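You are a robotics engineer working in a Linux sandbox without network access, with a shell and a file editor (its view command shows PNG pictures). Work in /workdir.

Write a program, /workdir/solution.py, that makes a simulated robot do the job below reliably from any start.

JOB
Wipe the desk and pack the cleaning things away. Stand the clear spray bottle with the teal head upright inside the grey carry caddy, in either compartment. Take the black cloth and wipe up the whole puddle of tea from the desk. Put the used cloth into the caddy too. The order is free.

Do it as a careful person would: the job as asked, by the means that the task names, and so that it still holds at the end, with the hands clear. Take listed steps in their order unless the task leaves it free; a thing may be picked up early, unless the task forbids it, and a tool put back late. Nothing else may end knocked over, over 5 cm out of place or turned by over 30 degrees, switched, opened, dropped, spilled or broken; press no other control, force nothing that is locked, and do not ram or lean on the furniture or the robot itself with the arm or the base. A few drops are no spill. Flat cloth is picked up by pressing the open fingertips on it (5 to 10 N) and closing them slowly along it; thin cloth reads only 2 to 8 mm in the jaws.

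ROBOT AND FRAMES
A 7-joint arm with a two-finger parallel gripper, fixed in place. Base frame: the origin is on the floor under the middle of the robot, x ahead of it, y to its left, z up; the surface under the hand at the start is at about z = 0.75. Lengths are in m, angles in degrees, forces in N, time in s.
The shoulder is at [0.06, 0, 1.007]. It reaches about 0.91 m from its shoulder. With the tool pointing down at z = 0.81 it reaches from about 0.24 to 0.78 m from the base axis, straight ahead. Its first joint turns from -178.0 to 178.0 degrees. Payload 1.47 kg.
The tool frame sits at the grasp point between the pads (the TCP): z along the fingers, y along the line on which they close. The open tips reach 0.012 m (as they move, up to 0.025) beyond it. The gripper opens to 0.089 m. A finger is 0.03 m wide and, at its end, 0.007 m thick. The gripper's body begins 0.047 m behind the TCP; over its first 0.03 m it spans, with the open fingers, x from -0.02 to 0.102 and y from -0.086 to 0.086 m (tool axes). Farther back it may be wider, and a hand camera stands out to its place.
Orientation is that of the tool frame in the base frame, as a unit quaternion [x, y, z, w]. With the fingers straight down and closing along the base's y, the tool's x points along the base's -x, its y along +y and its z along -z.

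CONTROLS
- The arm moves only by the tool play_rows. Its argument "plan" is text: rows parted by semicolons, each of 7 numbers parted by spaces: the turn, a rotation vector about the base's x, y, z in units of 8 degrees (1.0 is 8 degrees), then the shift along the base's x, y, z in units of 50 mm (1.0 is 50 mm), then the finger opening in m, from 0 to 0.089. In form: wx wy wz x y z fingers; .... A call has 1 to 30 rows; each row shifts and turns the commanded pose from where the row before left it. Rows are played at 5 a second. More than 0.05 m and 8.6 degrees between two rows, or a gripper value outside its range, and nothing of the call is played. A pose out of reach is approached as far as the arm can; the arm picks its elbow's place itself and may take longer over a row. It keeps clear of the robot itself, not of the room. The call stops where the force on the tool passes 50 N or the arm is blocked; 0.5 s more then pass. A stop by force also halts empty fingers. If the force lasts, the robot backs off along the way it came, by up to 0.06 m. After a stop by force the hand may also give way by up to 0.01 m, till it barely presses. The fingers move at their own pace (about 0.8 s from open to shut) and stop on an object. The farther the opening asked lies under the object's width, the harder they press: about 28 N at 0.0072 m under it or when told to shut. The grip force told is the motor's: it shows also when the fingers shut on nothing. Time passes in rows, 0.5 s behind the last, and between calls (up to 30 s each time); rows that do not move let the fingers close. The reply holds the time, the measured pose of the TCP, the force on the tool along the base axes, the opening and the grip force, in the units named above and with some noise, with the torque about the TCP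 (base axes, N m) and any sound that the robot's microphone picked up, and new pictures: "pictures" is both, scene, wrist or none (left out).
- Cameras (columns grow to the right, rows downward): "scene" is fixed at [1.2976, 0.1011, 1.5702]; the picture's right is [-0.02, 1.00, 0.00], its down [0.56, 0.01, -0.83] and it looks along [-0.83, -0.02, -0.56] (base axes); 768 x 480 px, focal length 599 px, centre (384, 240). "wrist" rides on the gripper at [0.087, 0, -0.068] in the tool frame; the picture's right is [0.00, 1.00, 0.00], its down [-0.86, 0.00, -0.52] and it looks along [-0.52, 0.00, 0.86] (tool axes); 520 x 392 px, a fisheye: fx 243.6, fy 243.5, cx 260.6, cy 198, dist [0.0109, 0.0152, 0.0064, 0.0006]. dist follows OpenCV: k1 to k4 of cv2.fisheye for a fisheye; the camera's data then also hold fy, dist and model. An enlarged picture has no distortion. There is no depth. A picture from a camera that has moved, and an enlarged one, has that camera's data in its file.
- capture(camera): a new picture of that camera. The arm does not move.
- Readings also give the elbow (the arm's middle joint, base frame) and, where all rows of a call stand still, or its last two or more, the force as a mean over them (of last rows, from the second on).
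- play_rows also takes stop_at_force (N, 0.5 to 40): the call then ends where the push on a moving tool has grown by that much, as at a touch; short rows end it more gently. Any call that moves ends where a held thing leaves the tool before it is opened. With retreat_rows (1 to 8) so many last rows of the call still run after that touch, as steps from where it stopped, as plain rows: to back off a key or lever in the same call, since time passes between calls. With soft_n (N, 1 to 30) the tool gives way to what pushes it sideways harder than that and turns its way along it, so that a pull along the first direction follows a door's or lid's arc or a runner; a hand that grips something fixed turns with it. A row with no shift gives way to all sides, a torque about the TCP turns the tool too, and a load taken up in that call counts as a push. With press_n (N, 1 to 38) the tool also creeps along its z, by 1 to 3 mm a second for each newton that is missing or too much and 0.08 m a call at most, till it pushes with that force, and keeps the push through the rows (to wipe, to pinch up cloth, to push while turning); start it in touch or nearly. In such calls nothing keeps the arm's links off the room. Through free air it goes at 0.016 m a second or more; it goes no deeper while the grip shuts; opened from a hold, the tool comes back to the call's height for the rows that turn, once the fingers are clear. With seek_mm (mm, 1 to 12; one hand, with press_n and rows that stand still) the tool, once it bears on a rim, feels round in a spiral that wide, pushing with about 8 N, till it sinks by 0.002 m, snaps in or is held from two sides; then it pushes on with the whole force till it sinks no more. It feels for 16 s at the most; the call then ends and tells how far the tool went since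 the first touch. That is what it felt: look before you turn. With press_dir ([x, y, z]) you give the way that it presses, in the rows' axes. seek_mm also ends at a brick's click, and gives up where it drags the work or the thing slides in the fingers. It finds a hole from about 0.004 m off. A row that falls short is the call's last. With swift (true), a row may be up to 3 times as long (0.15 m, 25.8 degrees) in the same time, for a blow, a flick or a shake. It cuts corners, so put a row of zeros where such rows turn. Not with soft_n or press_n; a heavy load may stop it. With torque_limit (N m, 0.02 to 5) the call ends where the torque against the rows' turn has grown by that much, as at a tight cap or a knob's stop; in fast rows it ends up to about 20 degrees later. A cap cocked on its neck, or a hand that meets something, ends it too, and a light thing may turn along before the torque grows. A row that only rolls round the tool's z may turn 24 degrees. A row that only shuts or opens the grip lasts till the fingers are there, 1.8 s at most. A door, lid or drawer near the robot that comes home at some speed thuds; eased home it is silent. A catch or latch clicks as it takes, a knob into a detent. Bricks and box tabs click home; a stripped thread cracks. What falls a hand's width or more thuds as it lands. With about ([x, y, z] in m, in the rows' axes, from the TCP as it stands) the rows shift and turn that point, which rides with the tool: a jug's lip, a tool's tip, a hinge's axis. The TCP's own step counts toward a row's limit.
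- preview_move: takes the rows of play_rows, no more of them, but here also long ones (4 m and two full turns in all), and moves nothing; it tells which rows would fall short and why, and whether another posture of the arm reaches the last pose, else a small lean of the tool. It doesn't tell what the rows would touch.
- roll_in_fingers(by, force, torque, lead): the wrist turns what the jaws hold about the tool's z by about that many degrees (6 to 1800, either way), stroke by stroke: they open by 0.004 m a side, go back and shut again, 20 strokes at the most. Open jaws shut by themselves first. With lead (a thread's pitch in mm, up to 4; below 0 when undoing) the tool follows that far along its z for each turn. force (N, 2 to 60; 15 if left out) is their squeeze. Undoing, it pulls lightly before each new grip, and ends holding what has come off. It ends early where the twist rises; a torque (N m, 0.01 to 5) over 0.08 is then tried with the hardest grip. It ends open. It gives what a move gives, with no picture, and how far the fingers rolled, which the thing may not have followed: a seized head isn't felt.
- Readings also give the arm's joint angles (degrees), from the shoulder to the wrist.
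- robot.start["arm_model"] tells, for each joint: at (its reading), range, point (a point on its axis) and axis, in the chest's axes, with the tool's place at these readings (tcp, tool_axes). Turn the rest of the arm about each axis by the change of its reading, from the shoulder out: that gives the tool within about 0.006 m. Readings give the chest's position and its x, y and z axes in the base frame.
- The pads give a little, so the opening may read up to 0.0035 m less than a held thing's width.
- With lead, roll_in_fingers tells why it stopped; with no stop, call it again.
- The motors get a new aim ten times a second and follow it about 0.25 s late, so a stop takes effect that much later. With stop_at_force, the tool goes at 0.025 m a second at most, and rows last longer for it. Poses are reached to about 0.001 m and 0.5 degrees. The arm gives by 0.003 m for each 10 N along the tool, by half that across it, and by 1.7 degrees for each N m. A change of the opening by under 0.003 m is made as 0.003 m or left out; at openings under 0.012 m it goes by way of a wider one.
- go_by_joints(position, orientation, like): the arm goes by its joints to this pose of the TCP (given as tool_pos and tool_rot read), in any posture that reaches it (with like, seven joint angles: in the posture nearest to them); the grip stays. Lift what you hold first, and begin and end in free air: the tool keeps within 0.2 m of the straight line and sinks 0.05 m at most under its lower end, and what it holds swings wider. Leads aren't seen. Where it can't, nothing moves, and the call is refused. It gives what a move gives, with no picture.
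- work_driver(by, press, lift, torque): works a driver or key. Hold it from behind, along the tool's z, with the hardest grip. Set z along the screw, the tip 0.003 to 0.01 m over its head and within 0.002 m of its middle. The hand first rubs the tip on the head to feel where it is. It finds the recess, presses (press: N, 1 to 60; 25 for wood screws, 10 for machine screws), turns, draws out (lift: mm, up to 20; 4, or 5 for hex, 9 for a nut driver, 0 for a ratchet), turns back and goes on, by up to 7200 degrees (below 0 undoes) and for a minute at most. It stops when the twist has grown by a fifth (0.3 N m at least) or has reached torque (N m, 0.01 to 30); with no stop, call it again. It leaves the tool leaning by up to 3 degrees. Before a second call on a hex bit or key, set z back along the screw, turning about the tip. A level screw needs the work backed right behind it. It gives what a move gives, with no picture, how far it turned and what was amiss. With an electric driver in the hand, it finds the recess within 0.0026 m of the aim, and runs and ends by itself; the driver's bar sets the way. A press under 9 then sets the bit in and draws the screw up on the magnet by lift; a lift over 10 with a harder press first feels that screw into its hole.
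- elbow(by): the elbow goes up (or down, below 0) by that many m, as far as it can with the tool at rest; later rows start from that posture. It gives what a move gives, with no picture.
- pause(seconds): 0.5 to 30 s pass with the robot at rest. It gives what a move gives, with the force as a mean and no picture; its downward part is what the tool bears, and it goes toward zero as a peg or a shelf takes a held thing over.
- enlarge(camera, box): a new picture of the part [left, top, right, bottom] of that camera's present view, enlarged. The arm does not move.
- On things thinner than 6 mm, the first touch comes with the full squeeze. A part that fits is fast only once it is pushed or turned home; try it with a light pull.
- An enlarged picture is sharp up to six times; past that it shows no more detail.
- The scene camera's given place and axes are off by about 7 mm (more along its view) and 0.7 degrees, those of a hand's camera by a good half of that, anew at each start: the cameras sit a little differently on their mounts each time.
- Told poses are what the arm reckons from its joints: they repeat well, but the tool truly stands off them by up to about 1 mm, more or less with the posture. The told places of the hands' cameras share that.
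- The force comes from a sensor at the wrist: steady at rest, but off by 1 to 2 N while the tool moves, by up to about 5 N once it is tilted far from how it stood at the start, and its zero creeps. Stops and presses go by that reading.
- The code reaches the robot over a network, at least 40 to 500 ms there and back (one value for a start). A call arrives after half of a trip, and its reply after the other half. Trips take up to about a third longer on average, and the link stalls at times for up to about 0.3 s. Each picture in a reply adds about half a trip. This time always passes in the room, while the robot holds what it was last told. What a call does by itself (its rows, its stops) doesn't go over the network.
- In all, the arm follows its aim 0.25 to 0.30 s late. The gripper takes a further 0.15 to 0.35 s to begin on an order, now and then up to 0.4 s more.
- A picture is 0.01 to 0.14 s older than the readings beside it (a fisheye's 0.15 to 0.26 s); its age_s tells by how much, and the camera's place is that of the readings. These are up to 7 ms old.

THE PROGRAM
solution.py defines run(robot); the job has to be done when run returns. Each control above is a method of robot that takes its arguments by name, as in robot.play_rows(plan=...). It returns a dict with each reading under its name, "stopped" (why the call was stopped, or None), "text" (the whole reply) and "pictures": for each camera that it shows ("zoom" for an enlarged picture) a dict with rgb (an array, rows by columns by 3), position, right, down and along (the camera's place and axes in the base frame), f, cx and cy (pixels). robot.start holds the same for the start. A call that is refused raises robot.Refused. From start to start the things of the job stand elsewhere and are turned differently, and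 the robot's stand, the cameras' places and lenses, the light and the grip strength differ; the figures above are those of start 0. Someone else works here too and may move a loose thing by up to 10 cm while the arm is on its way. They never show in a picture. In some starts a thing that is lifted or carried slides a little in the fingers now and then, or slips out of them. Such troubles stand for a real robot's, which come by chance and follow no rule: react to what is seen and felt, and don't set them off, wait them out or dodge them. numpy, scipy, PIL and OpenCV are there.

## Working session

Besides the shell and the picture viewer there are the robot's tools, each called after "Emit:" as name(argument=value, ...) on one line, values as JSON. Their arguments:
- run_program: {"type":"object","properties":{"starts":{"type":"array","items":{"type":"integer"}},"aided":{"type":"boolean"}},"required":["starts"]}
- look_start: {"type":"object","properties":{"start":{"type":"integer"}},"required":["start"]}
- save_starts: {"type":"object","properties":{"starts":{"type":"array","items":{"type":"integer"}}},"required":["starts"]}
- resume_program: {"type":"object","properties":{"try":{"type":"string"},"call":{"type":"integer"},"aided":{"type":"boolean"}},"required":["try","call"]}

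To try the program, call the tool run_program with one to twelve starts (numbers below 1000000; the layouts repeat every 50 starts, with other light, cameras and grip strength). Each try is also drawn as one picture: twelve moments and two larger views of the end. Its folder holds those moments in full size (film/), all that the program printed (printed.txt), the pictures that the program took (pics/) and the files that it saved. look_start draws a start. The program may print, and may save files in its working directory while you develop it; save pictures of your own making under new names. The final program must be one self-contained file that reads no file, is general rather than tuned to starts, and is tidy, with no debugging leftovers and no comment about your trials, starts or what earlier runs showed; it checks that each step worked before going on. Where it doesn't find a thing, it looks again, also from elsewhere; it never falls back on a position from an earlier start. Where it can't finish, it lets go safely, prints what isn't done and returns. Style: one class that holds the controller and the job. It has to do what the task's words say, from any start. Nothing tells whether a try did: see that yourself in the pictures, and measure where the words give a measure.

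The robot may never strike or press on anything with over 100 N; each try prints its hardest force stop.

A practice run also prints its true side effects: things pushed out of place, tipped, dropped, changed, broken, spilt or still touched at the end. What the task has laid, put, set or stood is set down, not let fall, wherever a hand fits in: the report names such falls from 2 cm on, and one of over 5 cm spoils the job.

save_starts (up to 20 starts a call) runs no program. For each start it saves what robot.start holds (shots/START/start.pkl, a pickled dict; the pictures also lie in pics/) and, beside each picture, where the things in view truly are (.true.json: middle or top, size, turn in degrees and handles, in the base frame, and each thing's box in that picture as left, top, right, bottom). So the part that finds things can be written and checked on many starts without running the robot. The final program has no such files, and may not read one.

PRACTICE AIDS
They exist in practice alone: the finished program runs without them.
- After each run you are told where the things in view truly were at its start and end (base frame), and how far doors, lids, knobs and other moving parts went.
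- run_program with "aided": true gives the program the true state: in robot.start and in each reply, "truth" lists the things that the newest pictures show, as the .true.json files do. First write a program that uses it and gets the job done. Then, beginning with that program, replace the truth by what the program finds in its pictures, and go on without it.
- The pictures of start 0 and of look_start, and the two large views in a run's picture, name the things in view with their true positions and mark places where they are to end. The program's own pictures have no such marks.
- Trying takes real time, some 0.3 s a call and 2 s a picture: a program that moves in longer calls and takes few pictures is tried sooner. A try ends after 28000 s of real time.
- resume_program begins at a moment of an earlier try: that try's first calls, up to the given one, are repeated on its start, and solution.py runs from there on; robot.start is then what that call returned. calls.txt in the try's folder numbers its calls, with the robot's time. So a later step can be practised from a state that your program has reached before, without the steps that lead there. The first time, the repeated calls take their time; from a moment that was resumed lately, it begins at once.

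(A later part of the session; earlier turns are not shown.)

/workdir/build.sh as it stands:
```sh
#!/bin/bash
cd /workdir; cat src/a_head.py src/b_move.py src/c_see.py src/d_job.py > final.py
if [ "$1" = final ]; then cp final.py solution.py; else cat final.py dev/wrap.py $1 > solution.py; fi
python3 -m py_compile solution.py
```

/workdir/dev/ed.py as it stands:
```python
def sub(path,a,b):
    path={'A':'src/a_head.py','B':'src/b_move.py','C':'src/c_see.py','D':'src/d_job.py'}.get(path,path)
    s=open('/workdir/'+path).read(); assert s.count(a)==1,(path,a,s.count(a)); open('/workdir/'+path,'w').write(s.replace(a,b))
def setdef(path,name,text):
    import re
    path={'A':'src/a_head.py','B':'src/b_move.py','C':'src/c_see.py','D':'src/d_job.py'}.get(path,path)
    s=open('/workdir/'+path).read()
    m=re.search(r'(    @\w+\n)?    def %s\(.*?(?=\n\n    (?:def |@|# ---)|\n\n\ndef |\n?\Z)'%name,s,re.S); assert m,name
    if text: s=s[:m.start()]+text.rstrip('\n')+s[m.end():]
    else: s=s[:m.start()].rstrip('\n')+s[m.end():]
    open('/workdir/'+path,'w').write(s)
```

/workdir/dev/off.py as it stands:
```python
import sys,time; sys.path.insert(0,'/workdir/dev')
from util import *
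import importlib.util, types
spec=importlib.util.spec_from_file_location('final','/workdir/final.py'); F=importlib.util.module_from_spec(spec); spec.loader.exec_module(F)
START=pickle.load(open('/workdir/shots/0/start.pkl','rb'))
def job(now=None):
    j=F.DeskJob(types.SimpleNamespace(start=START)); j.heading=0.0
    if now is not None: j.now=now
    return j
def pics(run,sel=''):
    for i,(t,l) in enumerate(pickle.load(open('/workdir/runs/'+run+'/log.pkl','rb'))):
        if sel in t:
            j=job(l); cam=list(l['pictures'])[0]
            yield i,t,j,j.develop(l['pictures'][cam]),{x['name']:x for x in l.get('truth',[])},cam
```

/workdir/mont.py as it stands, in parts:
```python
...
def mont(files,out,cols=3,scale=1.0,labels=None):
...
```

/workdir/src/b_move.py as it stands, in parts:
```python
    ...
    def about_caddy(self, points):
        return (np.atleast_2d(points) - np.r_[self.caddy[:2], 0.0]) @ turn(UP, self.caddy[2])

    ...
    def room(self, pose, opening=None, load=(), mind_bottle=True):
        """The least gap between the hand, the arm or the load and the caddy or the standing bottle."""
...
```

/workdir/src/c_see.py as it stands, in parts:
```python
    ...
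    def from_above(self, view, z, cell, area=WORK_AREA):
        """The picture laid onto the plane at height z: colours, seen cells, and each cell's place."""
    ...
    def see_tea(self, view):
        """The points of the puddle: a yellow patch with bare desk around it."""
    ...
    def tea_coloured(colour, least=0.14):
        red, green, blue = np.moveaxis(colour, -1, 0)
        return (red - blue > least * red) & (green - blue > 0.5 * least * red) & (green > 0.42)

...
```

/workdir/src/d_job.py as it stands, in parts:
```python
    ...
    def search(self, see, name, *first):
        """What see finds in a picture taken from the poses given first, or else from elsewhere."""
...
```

Emit:
run_program(starts=[102,103,109,111,112,114,115,116,117,119,105,106])

```text
start 102: the program ran to its end; ended at 150 s after 65 calls; force stops 0; side effects: none; picture: runs/011_start102/film.png
truly, at the start (base frame, m): spray bottle middle [0.814, 0.019, 0.85], turned -71.0 degrees; cleaning caddy middle [0.442, 0.336, 0.855], turned 30.0 degrees; cloth middle [0.571, -0.436, 0.752], its own corners [[0.44, -0.24, 0.751], [0.49, -0.254, 0.751], [0.795, -0.461, 0.751], [0.781, -0.378, 0.751]], 54% lying open
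truly, at the end (base frame, m): spray bottle middle [0.41, 0.387, 0.854], turned 30.0 degrees; cleaning caddy middle [0.441, 0.337, 0.855], turned 30.0 degrees; cloth middle [0.476, 0.28, 0.789], its own corners [[0.392, 0.217, 0.755], [0.388, 0.214, 0.76], [0.459, 0.321, 0.755], [0.431, 0.312, 0.77]], 10% lying open
truly, parts that move: spray nozzle turns from 0 (shut) to 90 (open) degrees: 0 at the start, 0 to 0 on the way, 0 at the end; spray trigger turns from 0 (shut) to 19 (open) degrees: -0 at the start, -0 to -0 on the way, -0 at the end
Done.

start 103: the program ran to its end; ended at 169 s after 65 calls; force stops 0; side effects: none; picture: runs/011_start103/film.png
truly, at the start (base frame, m): spray bottle middle [0.764, 0.069, 0.85], turned -71.0 degrees; cleaning caddy middle [0.397, 0.314, 0.855], turned -146.0 degrees; cloth middle [0.521, -0.386, 0.752], its own corners [[0.391, -0.19, 0.751], [0.44, -0.204, 0.751], [0.745, -0.411, 0.751], [0.731, -0.328, 0.751]], 54% lying open; spray head middle [0.766, 0.064, 0.884], turned -71.0 degrees
truly, at the end (base frame, m): spray bottle middle [0.4, 0.388, 0.854], turned 34.0 degrees; cleaning caddy middle [0.394, 0.317, 0.855], turned -146.0 degrees; cloth middle [0.43, 0.276, 0.785], its own corners [[0.372, 0.292, 0.755], [0.404, 0.298, 0.755], [0.413, 0.301, 0.755], [0.491, 0.36, 0.755]], 12% lying open
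truly, parts that move: spray nozzle turns from 0 (shut) to 90 (open) degrees: 0 at the start, 0 to 0 on the way, 0 at the end; spray trigger turns from 0 (shut) to 19 (open) degrees: -0 at the start, -0 to -0 on the way, -0 at the end
Done.

start 109: the program ran to its end; ended at 501 s after 169 calls; force stops 0; side effects: none; picture: runs/011_start109/film.png
truly, at the start (base frame, m): spray bottle middle [0.764, 0.019, 0.85], turned -71.0 degrees; cleaning caddy middle [0.357, 0.325, 0.855], turned -83.0 degrees; cloth middle [0.521, -0.435, 0.752], its own corners [[0.391, -0.24, 0.751], [0.44, -0.254, 0.751], [0.745, -0.46, 0.751], [0.731, -0.378, 0.751]], 54% lying open
truly, at the end (base frame, m): spray bottle middle [0.413, 0.331, 0.854], turned 97.0 degrees; cleaning caddy middle [0.358, 0.325, 0.855], turned -83.0 degrees; cloth middle [0.301, 0.312, 0.784], its own corners [[0.267, 0.308, 0.755], [0.267, 0.292, 0.769], [0.268, 0.363, 0.756], [0.244, 0.344, 0.755]], 10% lying open; spray head middle [0.412, 0.336, 0.888], turned 97.0 degrees
truly, parts that move: spray nozzle turns from 0 (shut) to 90 (open) degrees: 0 at the start, 0 to 0 on the way, 0 at the end; spray trigger turns from 0 (shut) to 19 (open) degrees: -0 at the start, -0 to -0 on the way, -0 at the end
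wipe_up: some tea stays on the desk
wipe_up: some tea stays on the desk
Done.

start 111: the program ran to its end; ended at 165 s after 63 calls; force stops 0; side effects: none; picture: runs/011_start111/film.png
truly, at the start (base frame, m): spray bottle middle [0.764, 0.069, 0.85], turned -71.0 degrees; cleaning caddy middle [0.392, 0.395, 0.855], turned 74.0 degrees; cloth middle [0.521, -0.385, 0.752], its own corners [[0.391, -0.19, 0.751], [0.44, -0.204, 0.751], [0.745, -0.41, 0.751], [0.731, -0.328, 0.751]], 54% lying open
truly, at the end (base frame, m): spray bottle middle [0.445, 0.381, 0.854], turned 72.0 degrees; cleaning caddy middle [0.392, 0.395, 0.855], turned 74.0 degrees; cloth middle [0.33, 0.409, 0.787], its own corners [[0.287, 0.386, 0.755], [0.325, 0.37, 0.76], [0.337, 0.458, 0.755], [0.3, 0.413, 0.755]], 10% lying open
truly, parts that move: spray nozzle turns from 0 (shut) to 90 (open) degrees: 0 at the start, 0 to 0 on the way, 0 at the end; spray trigger turns from 0 (shut) to 19 (open) degrees: -0 at the start, -0 to -0 on the way, -0 at the end
Done.

start 112: the program ran to its end; ended at 168 s after 63 calls; force stops 0; side effects: none; picture: runs/011_start112/film.png
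truly, at the start (base frame, m): spray bottle middle [0.764, 0.119, 0.85], turned -71.0 degrees; cleaning caddy middle [0.4, 0.304, 0.855], turned -117.0 degrees; cloth middle [0.521, -0.336, 0.752], its own corners [[0.391, -0.14, 0.751], [0.44, -0.154, 0.751], [0.745, -0.361, 0.751], [0.731, -0.278, 0.751]], 54% lying open
truly, at the end (base frame, m): spray bottle middle [0.448, 0.277, 0.854], turned 62.0 degrees; cleaning caddy middle [0.4, 0.304, 0.855], turned -117.0 degrees; cloth middle [0.343, 0.333, 0.789], its own corners [[0.347, 0.328, 0.755], [0.331, 0.298, 0.756], [0.326, 0.317, 0.756], [0.34, 0.314, 0.756]], 10% lying open; spray head middle [0.45, 0.282, 0.888], turned 62.0 degrees; spray nozzle middle [0.475, 0.329, 0.999], turned to 0.0 degrees (shut 0.0, open 90.0); spray trigger middle [0.465, 0.309, 0.964], turned to -0.0 degrees (shut 0.0, open 19.0)
truly, parts that move: spray nozzle turns from 0 (shut) to 90 (open) degrees: 0 at the start, 0 to 0 on the way, 0 at the end; spray trigger turns from 0 (shut) to 19 (open) degrees: -0 at the start, -0 to -0 on the way, -0 at the end
Done.

start 114: the program ran to its end; ended at 174 s after 70 calls; force stops 0; side effects: none; picture: runs/011_start114/film.png
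truly, at the start (base frame, m): spray bottle middle [0.764, 0.069, 0.85], turned -71.0 degrees; cleaning caddy middle [0.399, 0.217, 0.855], turned -10.0 degrees; cloth middle [0.521, -0.386, 0.752], its own corners [[0.391, -0.19, 0.751], [0.44, -0.204, 0.751], [0.745, -0.411, 0.751], [0.731, -0.328, 0.751]], 54% lying open
truly, at the end (base frame, m): spray bottle middle [0.408, 0.27, 0.854], turned -9.0 degrees; cleaning caddy middle [0.399, 0.217, 0.855], turned -10.0 degrees; cloth middle [0.393, 0.154, 0.786], its own corners [[0.406, 0.203, 0.755], [0.365, 0.177, 0.755], [0.44, 0.183, 0.755], [0.472, 0.161, 0.755]], 11% lying open; spray nozzle middle [0.467, 0.26, 0.999], turned to 0.0 degrees (shut 0.0, open 90.0); spray head middle [0.413, 0.269, 0.888], turned -9.0 degrees; spray trigger middle [0.444, 0.264, 0.964], turned to -0.0 degrees (shut 0.0, open 19.0)
truly, parts that move: spray nozzle turns from 0 (shut) to 90 (open) degrees: 0 at the start, 0 to 0 on the way, 0 at the end; spray trigger turns from 0 (shut) to 19 (open) degrees: -0 at the start, -0 to -0 on the way, -0 at the end
Done.

start 115: the program ran to its end; ended at 159 s after 69 calls; force stops 0; side effects: none; picture: runs/011_start115/film.png
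truly, at the start (base frame, m): spray bottle middle [0.764, 0.019, 0.85], turned -71.0 degrees; cleaning caddy middle [0.365, 0.263, 0.855], turned -12.0 degrees; cloth middle [0.521, -0.436, 0.752], its own corners [[0.39, -0.24, 0.751], [0.44, -0.254, 0.751], [0.745, -0.461, 0.751], [0.731, -0.378, 0.751]], 54% lying open
truly, at the end (base frame, m): spray bottle middle [0.377, 0.324, 0.854], turned -13.0 degrees; cleaning caddy middle [0.365, 0.263, 0.855], turned -12.0 degrees; cloth middle [0.34, 0.203, 0.79], its own corners [[0.236, 0.268, 0.755], [0.293, 0.252, 0.756], [0.415, 0.218, 0.759], [0.425, 0.243, 0.756]], 11% lying open; spray nozzle middle [0.434, 0.311, 0.999], turned to 0.0 degrees (shut 0.0, open 90.0); spray head middle [0.382, 0.323, 0.888], turned -13.0 degrees; spray trigger middle [0.412, 0.316, 0.964], turned to -0.0 degrees (shut 0.0, open 19.0)
truly, parts that move: spray nozzle turns from 0 (shut) to 90 (open) degrees: 0 at the start, 0 to 0 on the way, 0 at the end; spray trigger turns from 0 (shut) to 19 (open) degrees: -0 at the start, -0 to -0 on the way, -0 at the end
Done.

start 116: the program ran to its end; ended at 157 s after 65 calls; force stops 0; side effects: none; picture: runs/011_start116/film.png
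truly, at the start (base frame, m): spray bottle middle [0.764, 0.069, 0.85], turned -71.0 degrees; cleaning caddy middle [0.432, 0.472, 0.855], turned -72.0 degrees; cloth middle [0.521, -0.386, 0.752], its own corners [[0.391, -0.19, 0.751], [0.44, -0.204, 0.751], [0.745, -0.411, 0.751], [0.731, -0.328, 0.751]], 54% lying open
truly, at the end (base frame, m): spray bottle middle [0.479, 0.497, 0.854], turned 108.0 degrees; cleaning caddy middle [0.435, 0.473, 0.855], turned -72.0 degrees; cloth middle [0.383, 0.457, 0.789], its own corners [[0.364, 0.417, 0.755], [0.355, 0.435, 0.756], [0.324, 0.456, 0.755], [0.334, 0.425, 0.755]], 10% lying open
truly, parts that move: spray nozzle turns from 0 (shut) to 90 (open) degrees: 0 at the start, 0 to 0 on the way, 0 at the end; spray trigger turns from 0 (shut) to 19 (open) degrees: -0 at the start, -0 to -0 on the way, -0 at the end
Done.

start 117: the program ran to its end; ended at 154 s after 65 calls; force stops 0; side effects: none; picture: runs/011_start117/film.png
truly, at the start (base frame, m): spray bottle middle [0.764, 0.119, 0.85], turned -71.0 degrees; cleaning caddy middle [0.627, 0.401, 0.855], turned 106.0 degrees; cloth middle [0.521, -0.336, 0.752], its own corners [[0.391, -0.14, 0.751], [0.44, -0.154, 0.751], [0.745, -0.361, 0.751], [0.731, -0.278, 0.751]], 54% lying open
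truly, at the end (base frame, m): spray bottle middle [0.677, 0.422, 0.854], turned 82.0 degrees; cleaning caddy middle [0.627, 0.401, 0.855], turned 106.0 degrees; cloth middle [0.568, 0.385, 0.786], its own corners [[0.551, 0.349, 0.755], [0.545, 0.358, 0.756], [0.534, 0.411, 0.755], [0.527, 0.35, 0.755]], 11% lying open
truly, parts that move: spray nozzle turns from 0 (shut) to 90 (open) degrees: 0 at the start, 0 to 0 on the way, 0 at the end; spray trigger turns from 0 (shut) to 19 (open) degrees: -0 at the start, -0 to -0 on the way, -0 at the end
Done.

start 119: the program ran to its end; ended at 156 s after 63 calls; force stops 0; side effects: none; picture: runs/011_start119/film.png
truly, at the start (base frame, m): spray bottle middle [0.764, 0.069, 0.85], turned -71.0 degrees; cleaning caddy middle [0.416, 0.316, 0.855], turned -97.0 degrees; cloth middle [0.521, -0.385, 0.752], its own corners [[0.391, -0.19, 0.751], [0.44, -0.204, 0.751], [0.745, -0.41, 0.751], [0.731, -0.328, 0.751]], 54% lying open
truly, at the end (base frame, m): spray bottle middle [0.475, 0.308, 0.854], turned 85.0 degrees; cleaning caddy middle [0.416, 0.316, 0.855], turned -96.0 degrees; cloth middle [0.351, 0.31, 0.788], its own corners [[0.322, 0.247, 0.755], [0.31, 0.277, 0.757], [0.322, 0.319, 0.755], [0.31, 0.277, 0.755]], 10% lying open; spray head middle [0.475, 0.313, 0.888], turned 85.0 degrees; spray nozzle middle [0.48, 0.367, 0.999], turned to 0.0 degrees (shut 0.0, open 90.0)
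truly, parts that move: spray nozzle turns from 0 (shut) to 90 (open) degrees: 0 at the start, 0 to 0 on the way, 0 at the end; spray trigger turns from 0 (shut) to 19 (open) degrees: -0 at the start, -0 to -0 on the way, -0 at the end
Done.

start 105: the program ran to its end; ended at 171 s after 65 calls; force stops 0; side effects: none; picture: runs/011_start105/film.png
truly, at the start (base frame, m): spray bottle middle [0.764, 0.069, 0.85], turned -71.0 degrees; cleaning caddy middle [0.405, 0.413, 0.855], turned -7.0 degrees; cloth middle [0.521, -0.386, 0.752], its own corners [[0.391, -0.19, 0.751], [0.44, -0.204, 0.751], [0.745, -0.411, 0.751], [0.731, -0.328, 0.751]], 54% lying open
truly, at the end (base frame, m): spray bottle middle [0.414, 0.469, 0.854], turned -7.0 degrees; cleaning caddy middle [0.405, 0.416, 0.855], turned -7.0 degrees; cloth middle [0.384, 0.359, 0.786], its own corners [[0.328, 0.385, 0.755], [0.32, 0.407, 0.756], [0.388, 0.379, 0.755], [0.377, 0.404, 0.757]], 10% lying open
truly, parts that move: spray nozzle turns from 0 (shut) to 90 (open) degrees: 0 at the start, 0 to 0 on the way, 0 at the end; spray trigger turns from 0 (shut) to 19 (open) degrees: -0 at the start, -0 to -0 on the way, -0 at the end
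Done.

start 106: the program ran to its end; ended at 172 s after 63 calls; force stops 0; side effects: none; picture: runs/011_start106/film.png
truly, at the start (base frame, m): spray bottle middle [0.814, 0.119, 0.85], turned -71.0 degrees; cleaning caddy middle [0.565, 0.481, 0.855], turned 64.0 degrees; cloth middle [0.571, -0.336, 0.752], its own corners [[0.441, -0.14, 0.751], [0.49, -0.154, 0.751], [0.795, -0.361, 0.751], [0.781, -0.278, 0.751]], 54% lying open
truly, at the end (base frame, m): spray bottle middle [0.616, 0.457, 0.854], turned 62.0 degrees; cleaning caddy middle [0.567, 0.48, 0.855], turned 64.0 degrees; cloth middle [0.514, 0.514, 0.787], its own corners [[0.458, 0.488, 0.755], [0.486, 0.479, 0.766], [0.501, 0.533, 0.755], [0.5, 0.532, 0.755]], 12% lying open
truly, parts that move: spray nozzle turns from 0 (shut) to 90 (open) degrees: 0 at the start, 0 to 0 on the way, 0 at the end; spray trigger turns from 0 (shut) to 19 (open) degrees: -0 at the start, -0 to -0 on the way, -0 at the end
Done.
```

```bash
cd /workdir && grep -E "tea_left [\[N]" runs/011_start109/trace.txt | tr '\n' ';'; cat > dev/teav.py <<'E'
import sys,glob; sys.path.insert(0,'/workdir/dev')
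from off import *
ims=[];lb=[]
for a in sys.argv[1:]:
    r,_,n=a.partition(':'); L=list(pics(r)); tea=L[0][2].see_tea(L[0][3]); m=tea.mean(0)
    area=((m[0]-.13,m[0]+.13),(m[1]-.13,m[1]+.13))
    for i,t,j,v,tr,cam in (L[:1] if n else [])+[x for x in L if 'tea_left' in x[1]][:int(n or 1)]:
        c,s,p=j.from_above(v,0.75,0.0013,area)
        im=np.clip((c[::-1,::-1,::-1]-0.55)*400,0,255).astype(np.uint8).copy()
        k=(j.tea_coloured(c,0.07)&s)[::-1,::-1].astype(np.uint8)
        cv2.drawContours(im,cv2.findContours(k,cv2.RETR_LIST,cv2.CHAIN_APPROX_NONE)[0],-1,(0,0,255),1)
        ims.append(im); lb.append('%s:%d'%(r[9:],i))
mont(ims,'/workdir/v/a.png',7,1,lb)
E
python3 dev/teav.py 011_start109:12 011_start102 011_start103 011_start111 011_start112 011_start114 011_start115 011_start116 011_start117
```

```text
    tea_left [0.541, -0.176, 0.75] 57;    tea_left [0.54, -0.176, 0.75] 69;    tea_left [0.542, -0.176, 0.75] 42;    tea_left [0.542, -0.175, 0.75] 147;    tea_left [0.545, -0.171, 0.75] 235;    tea_left [0.541, -0.176, 0.75] 75;    tea_left [0.543, -0.175, 0.75] 15;    tea_left [0.541, -0.175, 0.75] 34;    tea_left [0.54, -0.176, 0.75] 103;    tea_left [0.541, -0.176, 0.75] 77;    tea_left [0.542, -0.176, 0.75] 39;    tea_left [0.541, -0.176, 0.75] 58;    tea_left [0.544, -0.166, 0.75] 413;    tea_left [0.54, -0.176, 0.75] 95;    tea_left None;
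```

View /workdir/v/a.png

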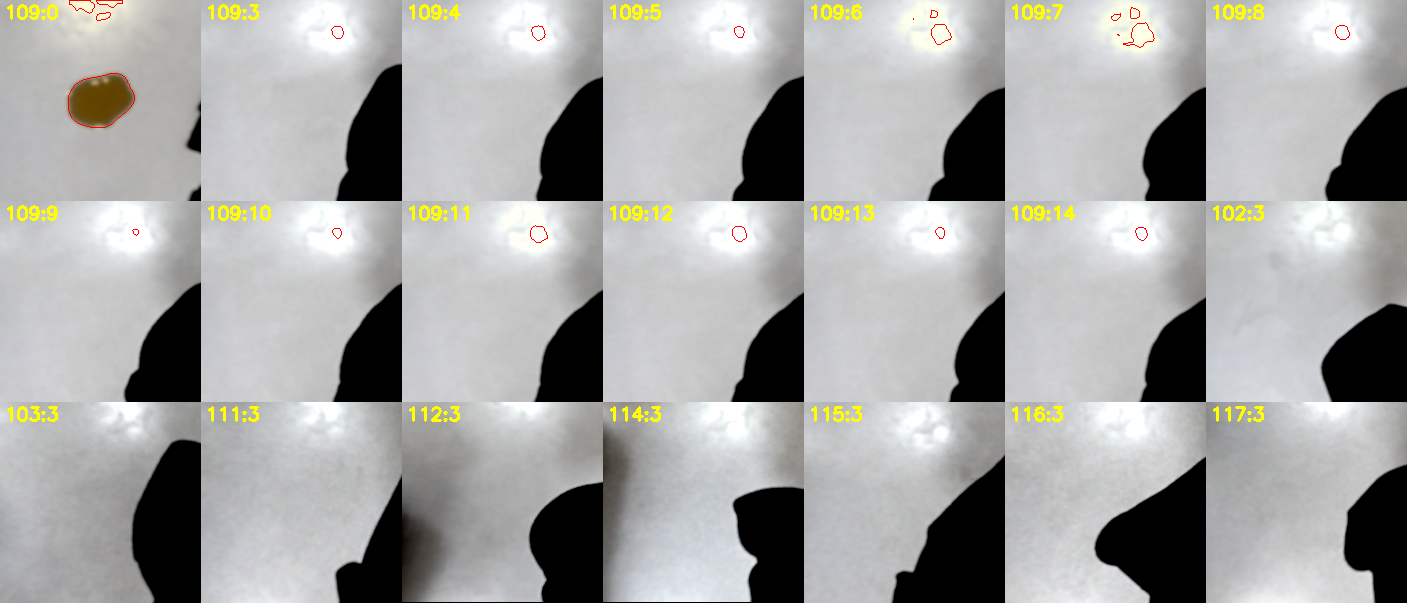

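```bash
cd /workdir/dev && python3 - <<'E'
from ed import *
sub('C',"& (green > 0.42)","& (green > 0.42) & (blue < 1.0)")
E
cd ..; cat > dev/stat.py <<'E'
import sys,re,glob,numpy as np
for pre in sys.argv[1:]:
  for r in sorted(glob.glob('/workdir/runs/%s*/trace.txt'%pre),key=lambda s:int(re.findall(r'start(\d+)',s)[0])):
    L=open(r).read().splitlines(); Q=[];E=[];o=[];out=[];np_=0;FF=[0]
    for l in L:
        m=re.search(r'^\S+ (\S*) (\{.*\})? ?(\S+) (\S+) (\S+) (\S+) (\S+) (\S+) F (\[.*?\]) o (\S+) (\S+) T .* q (\[.*\]) elz ([\d.]+)(.*)',l)
        if not m: continue
        t=m[1]; Q.append(eval(m[12])); E.append(float(m[13])); f=eval(m[9])
        if 'pinch/set_grip' in t: np_+=1
        if 'pinch/rise' in t or 'lower_cloth/feel' in t: o.append('%.1f/%.0f'%(float(m[10])*1e3,float(m[11])))
        if 'lower_cloth/feel' in t: out.append('cl z%s p%s r%s%s'%(m[5],m[7],m[8],' TOUCH' if 'stopped' in l else ''))
        if 'lower_bottle/feel' in t: out.append('bt z%s'%m[5])
        if 'wipe/feel' in t: out.append('w%s'%m[5])
        if not m[2]: FF.append(np.hypot(*f[:2]))
        if m[14].strip() and 'feel' not in t: out.append('['+t.split('/')[-2]+':'+m[14].strip()[:45]+']')
    Q=np.array(Q); print(r.split('/')[-2][9:],'q',np.abs(Q).max(0)[[0,2,3,4,6]],'elz',min(E),'pin',np_,' '.join(o),' '.join(out[:8]),'Fxy %.1f'%max(FF))
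E
python3 dev/stat.py 010 011
```

```text
13 q [ 55  89 164  64 101] elz 1.15 pin 1 6.1/14 6.1/14 5.1/27 w0.782 cl z0.850 p-0 r10 bt z0.991 Fxy 1.3
14 q [136 116 162  75  76] elz 0.92 pin 1 4.0/5 4.0/5 3.6/4 w0.782 cl z0.851 p-0 r10 bt z0.990 Fxy 1.2
15 q [142 176 157  84 120] elz 1.06 pin 1 4.0/4 4.0/4 4.0/4 w0.783 cl z0.850 p-0 r10 bt z0.991 Fxy 0.8
16 q [147 156 146 101 101] elz 1.11 pin 1 5.6/28 5.6/28 5.3/27 w0.782 cl z0.850 p0 r-10 Fxy 1.7
17 q [146 154 145  56  88] elz 1.12 pin 1 4.4/4 4.4/5 4.4/5 w0.786 cl z0.850 p0 r-10 Fxy 1.4
18 q [106 153 145 103 102] elz 1.03 pin 1 8.0/21 8.0/21 4.0/28 w0.785 cl z0.850 p0 r-10 bt z0.990 Fxy 2.1
50 q [ 55  50 145  59  96] elz 1.14 pin 1 4.4/28 4.4/28 3.9/28 w0.785 cl z0.851 p-0 r10 bt z0.991 Fxy 0.7
52 q [142 106 138  76  91] elz 1.12 pin 1 6.7/18 6.7/18 5.9/15 w0.782 cl z0.850 p0 r10 Fxy 1.5
53 q [140 108 144  78  98] elz 1.1 pin 1 3.7/6 3.7/7 3.7/6 w0.783 cl z0.850 p0 r10 Fxy 1.5
59 q [175 176 165  53  75] elz 0.91 pin 1 7.3/25 7.3/25 5.6/21 w0.783 cl z0.850 p-0 r-10 bt z0.989 Fxy 1.2
61 q [101 161 145 132 100] elz 1.0 pin 1 6.5/15 6.5/14 5.2/28 w0.783 cl z0.851 p0 r-10 Fxy 1.7
62 q [121  59 164  74  98] elz 0.92 pin 1 6.8/12 6.8/12 4.4/4 w0.785 cl z0.850 p0 r-10 bt z0.991 Fxy 0.7
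102 q [ 31  65 144  45  85] elz 1.13 pin 2 3.2/28 3.2/28 [pinch:stopped in row 6: the held thing left the too] w0.782 cl z0.849 p-0 r10 bt z0.990 Fxy 0.7
103 q [111 128 142  58  83] elz 1.14 pin 1 7.2/13 5.3/28 w0.780 cl z0.850 p0 r10 bt z0.990 Fxy 0.8
105 q [142 108 145  52  80] elz 1.1 pin 1 4.4/9 4.4/9 w0.785 cl z0.850 p-0 r10 bt z0.990 Fxy 0.6
106 q [ 48  38 136  42  82] elz 1.14 pin 1 6.5/10 6.0/9 w0.784 cl z0.849 p15 r-10 bt z0.991 Fxy 0.7
109 q [ 33  30 148  66 105] elz 1.12 pin 1 6.5/13 6.0/12 w0.785 w0.788 w0.787 w0.787 w0.787 w0.786 w0.787 w0.790 Fxy 1.3
111 q [ 95  50 144  50  83] elz 1.1 pin 1 7.5/20 5.1/15 w0.778 cl z0.850 p0 r-10 bt z0.992 Fxy 0.7
112 q [ 65  46 147  45  90] elz 1.1 pin 1 3.8/5 3.5/6 w0.787 cl z0.850 p0 r-10 bt z0.990 Fxy 0.9
114 q [ 43  57 153  57 100] elz 1.12 pin 1 6.5/12 5.5/21 w0.782 cl z0.850 p0 r10 bt z0.990 Fxy 0.5
115 q [ 52  65 157  70 101] elz 1.13 pin 1 3.2/22 3.2/23 w0.780 cl z0.850 p0 r10 bt z0.991 Fxy 1.1
116 q [ 46  52 144  50  98] elz 1.14 pin 1 6.5/10 5.3/28 w0.784 cl z0.851 p-0 r-10 bt z0.991 Fxy 1.6
117 q [ 32  42 145  51  97] elz 1.13 pin 1 3.6/25 3.6/26 w0.783 cl z0.850 p-0 r-10 bt z0.992 Fxy 1.5
119 q [ 38  31 143  60  99] elz 1.12 pin 1 7.9/14 5.3/6 w0.787 cl z0.850 p-0 r-10 bt z0.991 Fxy 0.9
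```

View /workdir/runs/011_start103/film.png

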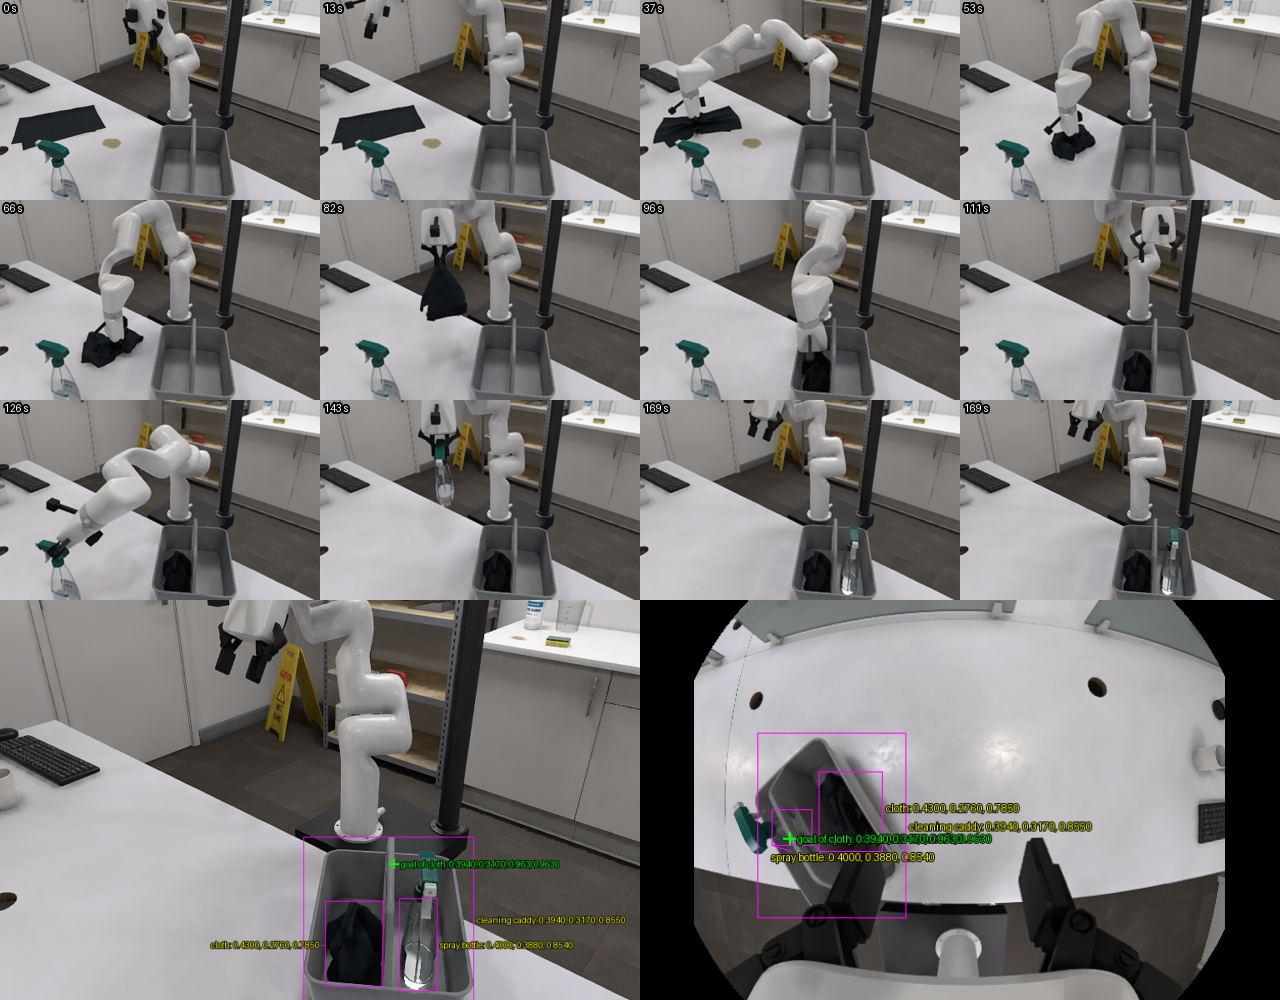

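```bash
cd /workdir && ./build.sh
```

```text
(no output)
```

Emit:
run_program(starts=[1000,2004,5007,10010,20013,50018,100001,250008,500012,750017,999956,999964])

```text
start 1000: the program ran to its end; ended at 177 s after 68 calls; force stops 0; side effects: none; picture: runs/012_start1000/film.png
truly, at the start (base frame, m): spray bottle middle [0.764, 0.119, 0.85], turned -71.0 degrees; cleaning caddy middle [0.606, 0.389, 0.855], turned -12.0 degrees; cloth middle [0.521, -0.335, 0.752], its own corners [[0.391, -0.14, 0.751], [0.44, -0.154, 0.751], [0.745, -0.36, 0.751], [0.731, -0.278, 0.751]], 54% lying open
truly, at the end (base frame, m): spray bottle middle [0.585, 0.46, 0.854], turned -12.0 degrees; cleaning caddy middle [0.607, 0.397, 0.855], turned -12.0 degrees; cloth middle [0.583, 0.344, 0.783], its own corners [[0.615, 0.386, 0.776], [0.599, 0.374, 0.755], [0.654, 0.379, 0.755], [0.604, 0.373, 0.757]], 10% lying open
truly, parts that move: spray nozzle turns from 0 (shut) to 90 (open) degrees: 0 at the start, 0 to 0 on the way, 0 at the end; spray trigger turns from 0 (shut) to 19 (open) degrees: -0 at the start, -0 to -0 on the way, -0 at the end
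Done.

start 2004: the program ran to its end; ended at 186 s after 69 calls; force stops 0; side effects: none; picture: runs/012_start2004/film.png
truly, at the start (base frame, m): spray bottle middle [0.764, 0.119, 0.85], turned -71.0 degrees; cleaning caddy middle [0.425, 0.456, 0.855], turned 148.0 degrees; cloth middle [0.521, -0.335, 0.752], its own corners [[0.391, -0.14, 0.751], [0.44, -0.154, 0.751], [0.745, -0.36, 0.751], [0.731, -0.278, 0.751]], 54% lying open
truly, at the end (base frame, m): spray bottle middle [0.463, 0.496, 0.854], turned -18.0 degrees; cleaning caddy middle [0.425, 0.456, 0.855], turned 148.0 degrees; cloth middle [0.381, 0.412, 0.788], its own corners [[0.365, 0.452, 0.755], [0.345, 0.445, 0.757], [0.383, 0.42, 0.755], [0.409, 0.459, 0.755]], 10% lying open
truly, parts that move: spray nozzle turns from 0 (shut) to 90 (open) degrees: 0 at the start, 0 to 0 on the way, 0 at the end; spray trigger turns from 0 (shut) to 19 (open) degrees: -0 at the start, -0 to -0 on the way, -0 at the end
Done.

start 5007: the program ran to its end; ended at 149 s after 66 calls; force stops 0; side effects: none; picture: runs/012_start5007/film.png
truly, at the start (base frame, m): spray bottle middle [0.814, 0.119, 0.85], turned -71.0 degrees; cleaning caddy middle [0.487, 0.473, 0.855], turned 117.0 degrees; cloth middle [0.571, -0.335, 0.752], its own corners [[0.441, -0.14, 0.751], [0.49, -0.154, 0.751], [0.795, -0.36, 0.751], [0.781, -0.278, 0.751]], 54% lying open
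truly, at the end (base frame, m): spray bottle middle [0.528, 0.508, 0.854], turned 107.0 degrees; cleaning caddy middle [0.487, 0.473, 0.855], turned 117.0 degrees; cloth middle [0.437, 0.435, 0.788], its own corners [[0.427, 0.363, 0.755], [0.43, 0.401, 0.755], [0.397, 0.436, 0.755], [0.413, 0.434, 0.761]], 10% lying open
truly, parts that move: spray nozzle turns from 0 (shut) to 90 (open) degrees: 0 at the start, 0 to 0 on the way, 0 at the end; spray trigger turns from 0 (shut) to 19 (open) degrees: -0 at the start, -0 to -0 on the way, -0 at the end
Done.

start 10010: the program ran to its end; ended at 156 s after 63 calls; force stops 0; side effects: none; picture: runs/012_start10010/film.png
truly, at the start (base frame, m): spray bottle middle [0.814, 0.069, 0.85], turned -71.0 degrees; cleaning caddy middle [0.441, 0.412, 0.855], turned -108.0 degrees; cloth middle [0.571, -0.386, 0.752], its own corners [[0.441, -0.19, 0.751], [0.49, -0.204, 0.751], [0.795, -0.411, 0.751], [0.781, -0.328, 0.751]], 54% lying open
truly, at the end (base frame, m): spray bottle middle [0.497, 0.415, 0.854], turned 72.0 degrees; cleaning caddy middle [0.441, 0.412, 0.855], turned -108.0 degrees; cloth middle [0.381, 0.419, 0.788], its own corners [[0.344, 0.422, 0.755], [0.356, 0.43, 0.755], [0.366, 0.441, 0.755], [0.379, 0.421, 0.759]], 10% lying open
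truly, parts that move: spray nozzle turns from 0 (shut) to 90 (open) degrees: 0 at the start, 0 to 0 on the way, 0 at the end; spray trigger turns from 0 (shut) to 19 (open) degrees: -0 at the start, -0 to -0 on the way, -0 at the end
Done.

start 20013: the program ran to its end; ended at 158 s after 64 calls; force stops 0; side effects: none; picture: runs/012_start20013/film.png
truly, at the start (base frame, m): spray bottle middle [0.764, 0.019, 0.85], turned -71.0 degrees; cleaning caddy middle [0.538, 0.248, 0.855], turned 1.0 degrees; cloth middle [0.521, -0.436, 0.752], its own corners [[0.39, -0.24, 0.751], [0.44, -0.254, 0.751], [0.745, -0.461, 0.751], [0.731, -0.378, 0.751]], 54% lying open
truly, at the end (base frame, m): spray bottle middle [0.546, 0.305, 0.854], turned 1.0 degrees; cleaning caddy middle [0.538, 0.251, 0.855], turned 1.0 degrees; cloth middle [0.531, 0.2, 0.788], its own corners [[0.453, 0.2, 0.755], [0.456, 0.221, 0.755], [0.557, 0.205, 0.755], [0.507, 0.244, 0.836]], 10% lying open; spray head middle [0.551, 0.305, 0.888], turned 1.0 degrees; spray nozzle middle [0.605, 0.306, 0.999], turned to 0.0 degrees (shut 0.0, open 90.0); spray trigger middle [0.582, 0.306, 0.964], turned to -0.0 degrees (shut 0.0, open 19.0)
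truly, parts that move: spray nozzle turns from 0 (shut) to 90 (open) degrees: 0 at the start, 0 to 0 on the way, 0 at the end; spray trigger turns from 0 (shut) to 19 (open) degrees: -0 at the start, -0 to -0 on the way, -0 at the end
Done.

start 50018: the program ran to its end; ended at 196 s after 76 calls; force stops 0; side effects: none; picture: runs/012_start50018/film.png
truly, at the start (base frame, m): spray bottle middle [0.764, 0.069, 0.85], turned -71.0 degrees; cleaning caddy middle [0.588, 0.376, 0.855], turned -67.0 degrees; cloth middle [0.521, -0.386, 0.752], its own corners [[0.391, -0.19, 0.751], [0.44, -0.204, 0.751], [0.745, -0.411, 0.751], [0.731, -0.328, 0.751]], 54% lying open
truly, at the end (base frame, m): spray bottle middle [0.636, 0.402, 0.854], turned 89.0 degrees; cleaning caddy middle [0.588, 0.376, 0.855], turned -67.0 degrees; cloth middle [0.531, 0.346, 0.787], its own corners [[0.505, 0.288, 0.755], [0.512, 0.323, 0.755], [0.485, 0.355, 0.755], [0.498, 0.33, 0.76]], 11% lying open
truly, parts that move: spray nozzle turns from 0 (shut) to 90 (open) degrees: 0 at the start, 0 to 0 on the way, 0 at the end; spray trigger turns from 0 (shut) to 19 (open) degrees: -0 at the start, -0 to -0 on the way, -0 at the end
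Done.

start 100001: the program ran to its end; ended at 157 s after 63 calls; force stops 0; side effects: none; picture: runs/012_start100001/film.png
truly, at the start (base frame, m): spray bottle middle [0.814, 0.069, 0.85], turned -71.0 degrees; cleaning caddy middle [0.484, 0.316, 0.855], turned -116.0 degrees; cloth middle [0.571, -0.386, 0.752], its own corners [[0.441, -0.19, 0.751], [0.49, -0.204, 0.751], [0.795, -0.411, 0.751], [0.781, -0.328, 0.751]], 54% lying open
truly, at the end (base frame, m): spray bottle middle [0.532, 0.291, 0.854], turned 63.0 degrees; cleaning caddy middle [0.484, 0.316, 0.855], turned -116.0 degrees; cloth middle [0.429, 0.334, 0.786], its own corners [[0.381, 0.262, 0.755], [0.38, 0.31, 0.76], [0.399, 0.361, 0.755], [0.392, 0.32, 0.755]], 10% lying open; spray head middle [0.534, 0.296, 0.888], turned 63.0 degrees; spray nozzle middle [0.559, 0.344, 0.999], turned to 0.0 degrees (shut 0.0, open 90.0)
truly, parts that move: spray nozzle turns from 0 (shut) to 90 (open) degrees: 0 at the start, 0 to 0 on the way, 0 at the end; spray trigger turns from 0 (shut) to 19 (open) degrees: -0 at the start, -0 to -0 on the way, -0 at the end
Done.

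start 250008: the program ran to its end; ended at 163 s after 68 calls; force stops 0; side effects: none; picture: runs/012_start250008/film.png
truly, at the start (base frame, m): spray bottle middle [0.764, 0.119, 0.85], turned -71.0 degrees; cleaning caddy middle [0.427, 0.226, 0.855], turned -161.0 degrees; cloth middle [0.521, -0.336, 0.752], its own corners [[0.391, -0.14, 0.751], [0.44, -0.154, 0.751], [0.745, -0.361, 0.751], [0.731, -0.278, 0.751]], 54% lying open
truly, at the end (base frame, m): spray bottle middle [0.447, 0.292, 0.854], turned 20.0 degrees; cleaning caddy middle [0.427, 0.227, 0.855], turned -161.0 degrees; cloth middle [0.444, 0.169, 0.787], its own corners [[0.425, 0.193, 0.755], [0.437, 0.184, 0.756], [0.505, 0.216, 0.756], [0.507, 0.248, 0.755]], 10% lying open; spray head middle [0.452, 0.294, 0.888], turned 20.0 degrees; spray nozzle middle [0.503, 0.312, 0.999], turned to 0.0 degrees (shut 0.0, open 90.0); spray trigger middle [0.481, 0.304, 0.964], turned to -0.0 degrees (shut 0.0, open 19.0)
truly, parts that move: spray nozzle turns from 0 (shut) to 90 (open) degrees: 0 at the start, 0 to 0 on the way, 0 at the end; spray trigger turns from 0 (shut) to 19 (open) degrees: -0 at the start, -0 to -0 on the way, -0 at the end
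Done.

start 500012: the program ran to its end; ended at 143 s after 65 calls; force stops 0; side effects: none; picture: runs/012_start500012/film.png
truly, at the start (base frame, m): spray bottle middle [0.764, 0.119, 0.85], turned -71.0 degrees; cleaning caddy middle [0.4, 0.304, 0.855], turned -117.0 degrees; cloth middle [0.521, -0.336, 0.752], its own corners [[0.391, -0.14, 0.751], [0.44, -0.154, 0.751], [0.745, -0.361, 0.751], [0.731, -0.278, 0.751]], 54% lying open
truly, at the end (base frame, m): spray bottle middle [0.448, 0.288, 0.854], turned 63.0 degrees; cleaning caddy middle [0.4, 0.304, 0.855], turned -117.0 degrees; cloth middle [0.345, 0.325, 0.785], its own corners [[0.29, 0.305, 0.755], [0.307, 0.336, 0.758], [0.317, 0.373, 0.755], [0.316, 0.348, 0.761]], 10% lying open; spray head middle [0.451, 0.292, 0.888], turned 63.0 degrees; spray nozzle middle [0.475, 0.341, 0.999], turned to 0.0 degrees (shut 0.0, open 90.0); spray trigger middle [0.465, 0.32, 0.964], turned to -0.0 degrees (shut 0.0, open 19.0)
truly, parts that move: spray nozzle turns from 0 (shut) to 90 (open) degrees: 0 at the start, 0 to 0 on the way, 0 at the end; spray trigger turns from 0 (shut) to 19 (open) degrees: -0 at the start, -0 to -0 on the way, -0 at the end
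Done.

start 750017: the program ran to its end; ended at 169 s after 71 calls; force stops 0; side effects: none; picture: runs/012_start750017/film.png
truly, at the start (base frame, m): spray bottle middle [0.764, 0.119, 0.85], turned -71.0 degrees; cleaning caddy middle [0.627, 0.401, 0.855], turned 106.0 degrees; cloth middle [0.521, -0.335, 0.752], its own corners [[0.391, -0.14, 0.751], [0.44, -0.154, 0.751], [0.745, -0.36, 0.751], [0.731, -0.278, 0.751]], 54% lying open
truly, at the end (base frame, m): spray bottle middle [0.573, 0.394, 0.854], turned 106.0 degrees; cleaning caddy middle [0.627, 0.401, 0.855], turned 107.0 degrees; cloth middle [0.701, 0.373, 0.782], its own corners [[0.672, 0.323, 0.756], [0.733, 0.381, 0.755], [0.71, 0.393, 0.755], [0.69, 0.382, 0.757]], 10% lying open
truly, parts that move: spray nozzle turns from 0 (shut) to 90 (open) degrees: 0 at the start, 0 to 0 on the way, 0 at the end; spray trigger turns from 0 (shut) to 19 (open) degrees: -0 at the start, -0 to -0 on the way, -0 at the end
Done.

start 999956: the program ran to its end; ended at 150 s after 66 calls; force stops 0; side effects: none; picture: runs/012_start999956/film.png
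truly, at the start (base frame, m): spray bottle middle [0.814, 0.119, 0.85], turned -71.0 degrees; cleaning caddy middle [0.565, 0.481, 0.855], turned 64.0 degrees; cloth middle [0.571, -0.336, 0.752], its own corners [[0.441, -0.14, 0.751], [0.49, -0.154, 0.751], [0.795, -0.361, 0.751], [0.781, -0.278, 0.751]], 54% lying open
truly, at the end (base frame, m): spray bottle middle [0.614, 0.457, 0.854], turned 63.0 degrees; cleaning caddy middle [0.566, 0.48, 0.855], turned 64.0 degrees; cloth middle [0.511, 0.516, 0.785], its own corners [[0.474, 0.545, 0.755], [0.5, 0.495, 0.755], [0.513, 0.537, 0.755], [0.489, 0.537, 0.756]], 13% lying open
truly, parts that move: spray nozzle turns from 0 (shut) to 90 (open) degrees: 0 at the start, 0 to 0 on the way, 0 at the end; spray trigger turns from 0 (shut) to 19 (open) degrees: -0 at the start, -0 to -0 on the way, -0 at the end
Done.

start 999964: the program ran to its end; ended at 152 s after 68 calls; force stops 0; side effects: none; picture: runs/012_start999964/film.png
truly, at the start (base frame, m): spray bottle middle [0.764, 0.069, 0.85], turned -71.0 degrees; cleaning caddy middle [0.399, 0.217, 0.855], turned -10.0 degrees; cloth middle [0.521, -0.386, 0.752], its own corners [[0.391, -0.19, 0.751], [0.44, -0.204, 0.751], [0.745, -0.411, 0.751], [0.731, -0.328, 0.751]], 54% lying open
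truly, at the end (base frame, m): spray bottle middle [0.416, 0.269, 0.854], turned -10.0 degrees; cleaning caddy middle [0.399, 0.218, 0.855], turned -10.0 degrees; cloth middle [0.378, 0.158, 0.788], its own corners [[0.343, 0.198, 0.755], [0.333, 0.186, 0.755], [0.473, 0.165, 0.755], [0.459, 0.201, 0.772]], 12% lying open; spray nozzle middle [0.475, 0.259, 0.999], turned to 0.0 degrees (shut 0.0, open 90.0); spray head middle [0.421, 0.268, 0.888], turned -10.0 degrees; spray trigger middle [0.452, 0.263, 0.964], turned to -0.0 degrees (shut 0.0, open 19.0)
truly, parts that move: spray nozzle turns from 0 (shut) to 90 (open) degrees: 0 at the start, 0 to 0 on the way, 0 at the end; spray trigger turns from 0 (shut) to 19 (open) degrees: -0 at the start, -0 to -0 on the way, -0 at the end
Done.
```

```bash
cd /workdir && cat > dev/nudge.py <<'E'
import sys,glob,re; sys.path.insert(0,'/workdir/dev')
from off import *
T={0:(.606,.389,-12),1:(.484,.316,-116),2:(.442,.336,30),3:(.397,.314,-146),4:(.425,.456,148),5:(.405,.413,-7),6:(.565,.481,64),7:(.487,.473,117),8:(.427,.226,-161),9:(.357,.325,-83),10:(.441,.412,-108),11:(.392,.395,74),12:(.4,.304,-117),13:(.538,.248,1),14:(.399,.217,-10),15:(.365,.263,-12),16:(.432,.472,-72),17:(.627,.401,106),18:(.588,.376,-67),19:(.416,.316,-97)}
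for pre in sys.argv[1:]:
  for r in sorted(glob.glob('/workdir/runs/%s*/trace.txt'%pre)):
    n=int(re.findall(r'start(\d+)',r)[0]); j=job(); j.caddy=np.array(T[n%50],float); out=[]; est=None
    for l in open(r):
        m=re.search(r'see_caddy (\[.*\])',l)
        if m: est=np.array(eval(m[1])); out.append('%d'%round(j.about_caddy(np.r_[est[:2],0])[0,1]*1e3))
        m=re.search(r'(lower_\w+)/feel \{.*\} (.*) F (\[.*?\])',l)
        if m:
            p=np.array([float(x) for x in m[2].split()]); y=j.about_caddy(p[:3])[0,1]
            out.append('| %s y %.3f room %.3f roll %.0f |'%(m[1][6:],y,j.room(p,0.005),p[5]))
    print(n,' '.join(out))
E
python3 dev/nudge.py 012 011 | cut -c1-150
```

```text
1000 17 9 8 | cloth y -0.057 room 0.013 roll 10 | 11 12 17 10 | bottle y 0.065 room 0.045 roll -0 |
100001 -1 -4 2 | cloth y -0.064 room 0.020 roll -10 | 0 0 -4 -1 | bottle y 0.056 room 0.037 roll 0 |
10010 1 -4 2 | cloth y -0.064 room 0.020 roll -10 | 1 0 -5 -3 | bottle y 0.053 room 0.051 roll 0 |
20013 8 11 6 | cloth y -0.060 room 0.016 roll 10 | 6 6 14 2 | bottle y 0.058 room 0.038 roll 0 |
2004 -13 -3 -4 | cloth y 0.062 room 0.018 roll 10 | -4 -4 -4 2 | bottle y -0.054 room 0.052 roll -0 |
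250008 -3 -5 -6 -2 | cloth y 0.063 room 0.019 roll 10 | 0 -1 -7 4 | bottle y -0.054 room 0.035 roll 0 |
500012 4 -6 -1 | cloth y -0.067 room 0.023 roll -10 | 0 -1 -6 -4 | bottle y 0.053 room 0.033 roll 0 |
50018 3 -2 10 -2 11 | cloth y -0.069 room 0.025 roll -10 | 0 -1 -2 -1 | bottle y 0.054 room 0.037 roll 0 |
5007 -5 9 4 | cloth y 0.069 room 0.025 roll -10 | 4 5 8 4 | bottle y -0.052 room 0.034 roll 0 |
750017 -3 -3 -2 -4 -5 | cloth y -0.072 room 0.024 roll -25 | -2 -2 -3 -3 | bottle y 0.053 room 0.047 roll -0 |
999956 -6 -1 -4 | cloth y 0.063 room 0.018 roll -10 | -5 -5 -4 0 | bottle y -0.055 room 0.035 roll -0 |
999964 9 7 3 | cloth y -0.062 room 0.018 roll 10 | 1 1 8 -5 | bottle y 0.051 room 0.032 roll 0 |
102 11 5 4 | cloth y -0.063 room 0.019 roll 10 | 4 3 9 4 | bottle y 0.060 room 0.040 roll -0 |
103 -5 -9 -6 | cloth y 0.060 room 0.016 roll 10 | -8 -9 -14 -5 | bottle y -0.062 room 0.042 roll 0 |
105 4 0 6 | cloth y -0.060 room 0.016 roll 10 | 2 2 6 4 | bottle y 0.059 room 0.039 roll 0 |
106 0 4 -5 | cloth y 0.060 room 0.016 roll -10 | -4 -4 2 0 | bottle y -0.056 room 0.037 roll 0 |
109 4 -1 4 | cloth y -0.062 room 0.018 roll -10 | 2 2 2 -2 | bottle y 0.055 room 0.036 roll -0 |
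111 3 7 4 | cloth y 0.070 room 0.024 roll -10 | 4 4 7 3 | bottle y -0.052 room 0.034 roll -0 |
112 -1 -3 3 | cloth y -0.063 room 0.019 roll -10 | 1 2 -3 -2 | bottle y 0.054 room 0.035 roll 0 |
114 3 3 1 | cloth y -0.066 room 0.022 roll 10 | -2 -2 4 -5 | bottle y 0.051 room 0.032 roll 0 |
115 12 4 3 | cloth y -0.064 room 0.020 roll 10 | 2 2 6 10 | bottle y 0.067 room 0.046 roll -0 |
116 4 -8 6 | cloth y -0.060 room 0.016 roll -10 | 3 3 -6 -5 | bottle y 0.051 room 0.032 roll 0 |
117 -12 -2 -2 | cloth y 0.063 room 0.019 roll -10 | -2 -1 -2 4 | bottle y -0.053 room 0.037 roll -0 |
119 3 2 -2 | cloth y -0.069 room 0.025 roll -10 | -1 -1 1 2 | bottle y 0.057 room 0.037 roll -0 |
```

```bash
cd /workdir && ls runs/011_start103/film | tr '\n' ' '; python3 - <<'E'
import cv2,glob,numpy as np
f=sorted(glob.glob('/workdir/runs/011_start103/film/*'))
f=[x for x in f if x.endswith(('.png','.jpg'))]
def crop(i,x0,y0,x1,y1): 
    im=cv2.imread(f[i]); s=im.shape[1]/320; c=im[int(y0*s):int(y1*s),int(x0*s):int(x1*s)]; return cv2.resize(c,None,fx=480/c.shape[0],fy=480/c.shape[0],interpolation=cv2.INTER_CUBIC)
cv2.imwrite('/workdir/v/a.png',np.hstack([crop(5,80,0,160,130),crop(6,135,60,235,200),crop(8,15,80,135,200),crop(3,75,80,155,170)]))
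E
```

```text
00_0s.png 01_13s.png 02_37s.png 03_53s.png 04_66s.png 05_82s.png 06_96s.png 07_111s.png 08_126s.png 09_143s.png 10_169s.png 11_169s.png 
```

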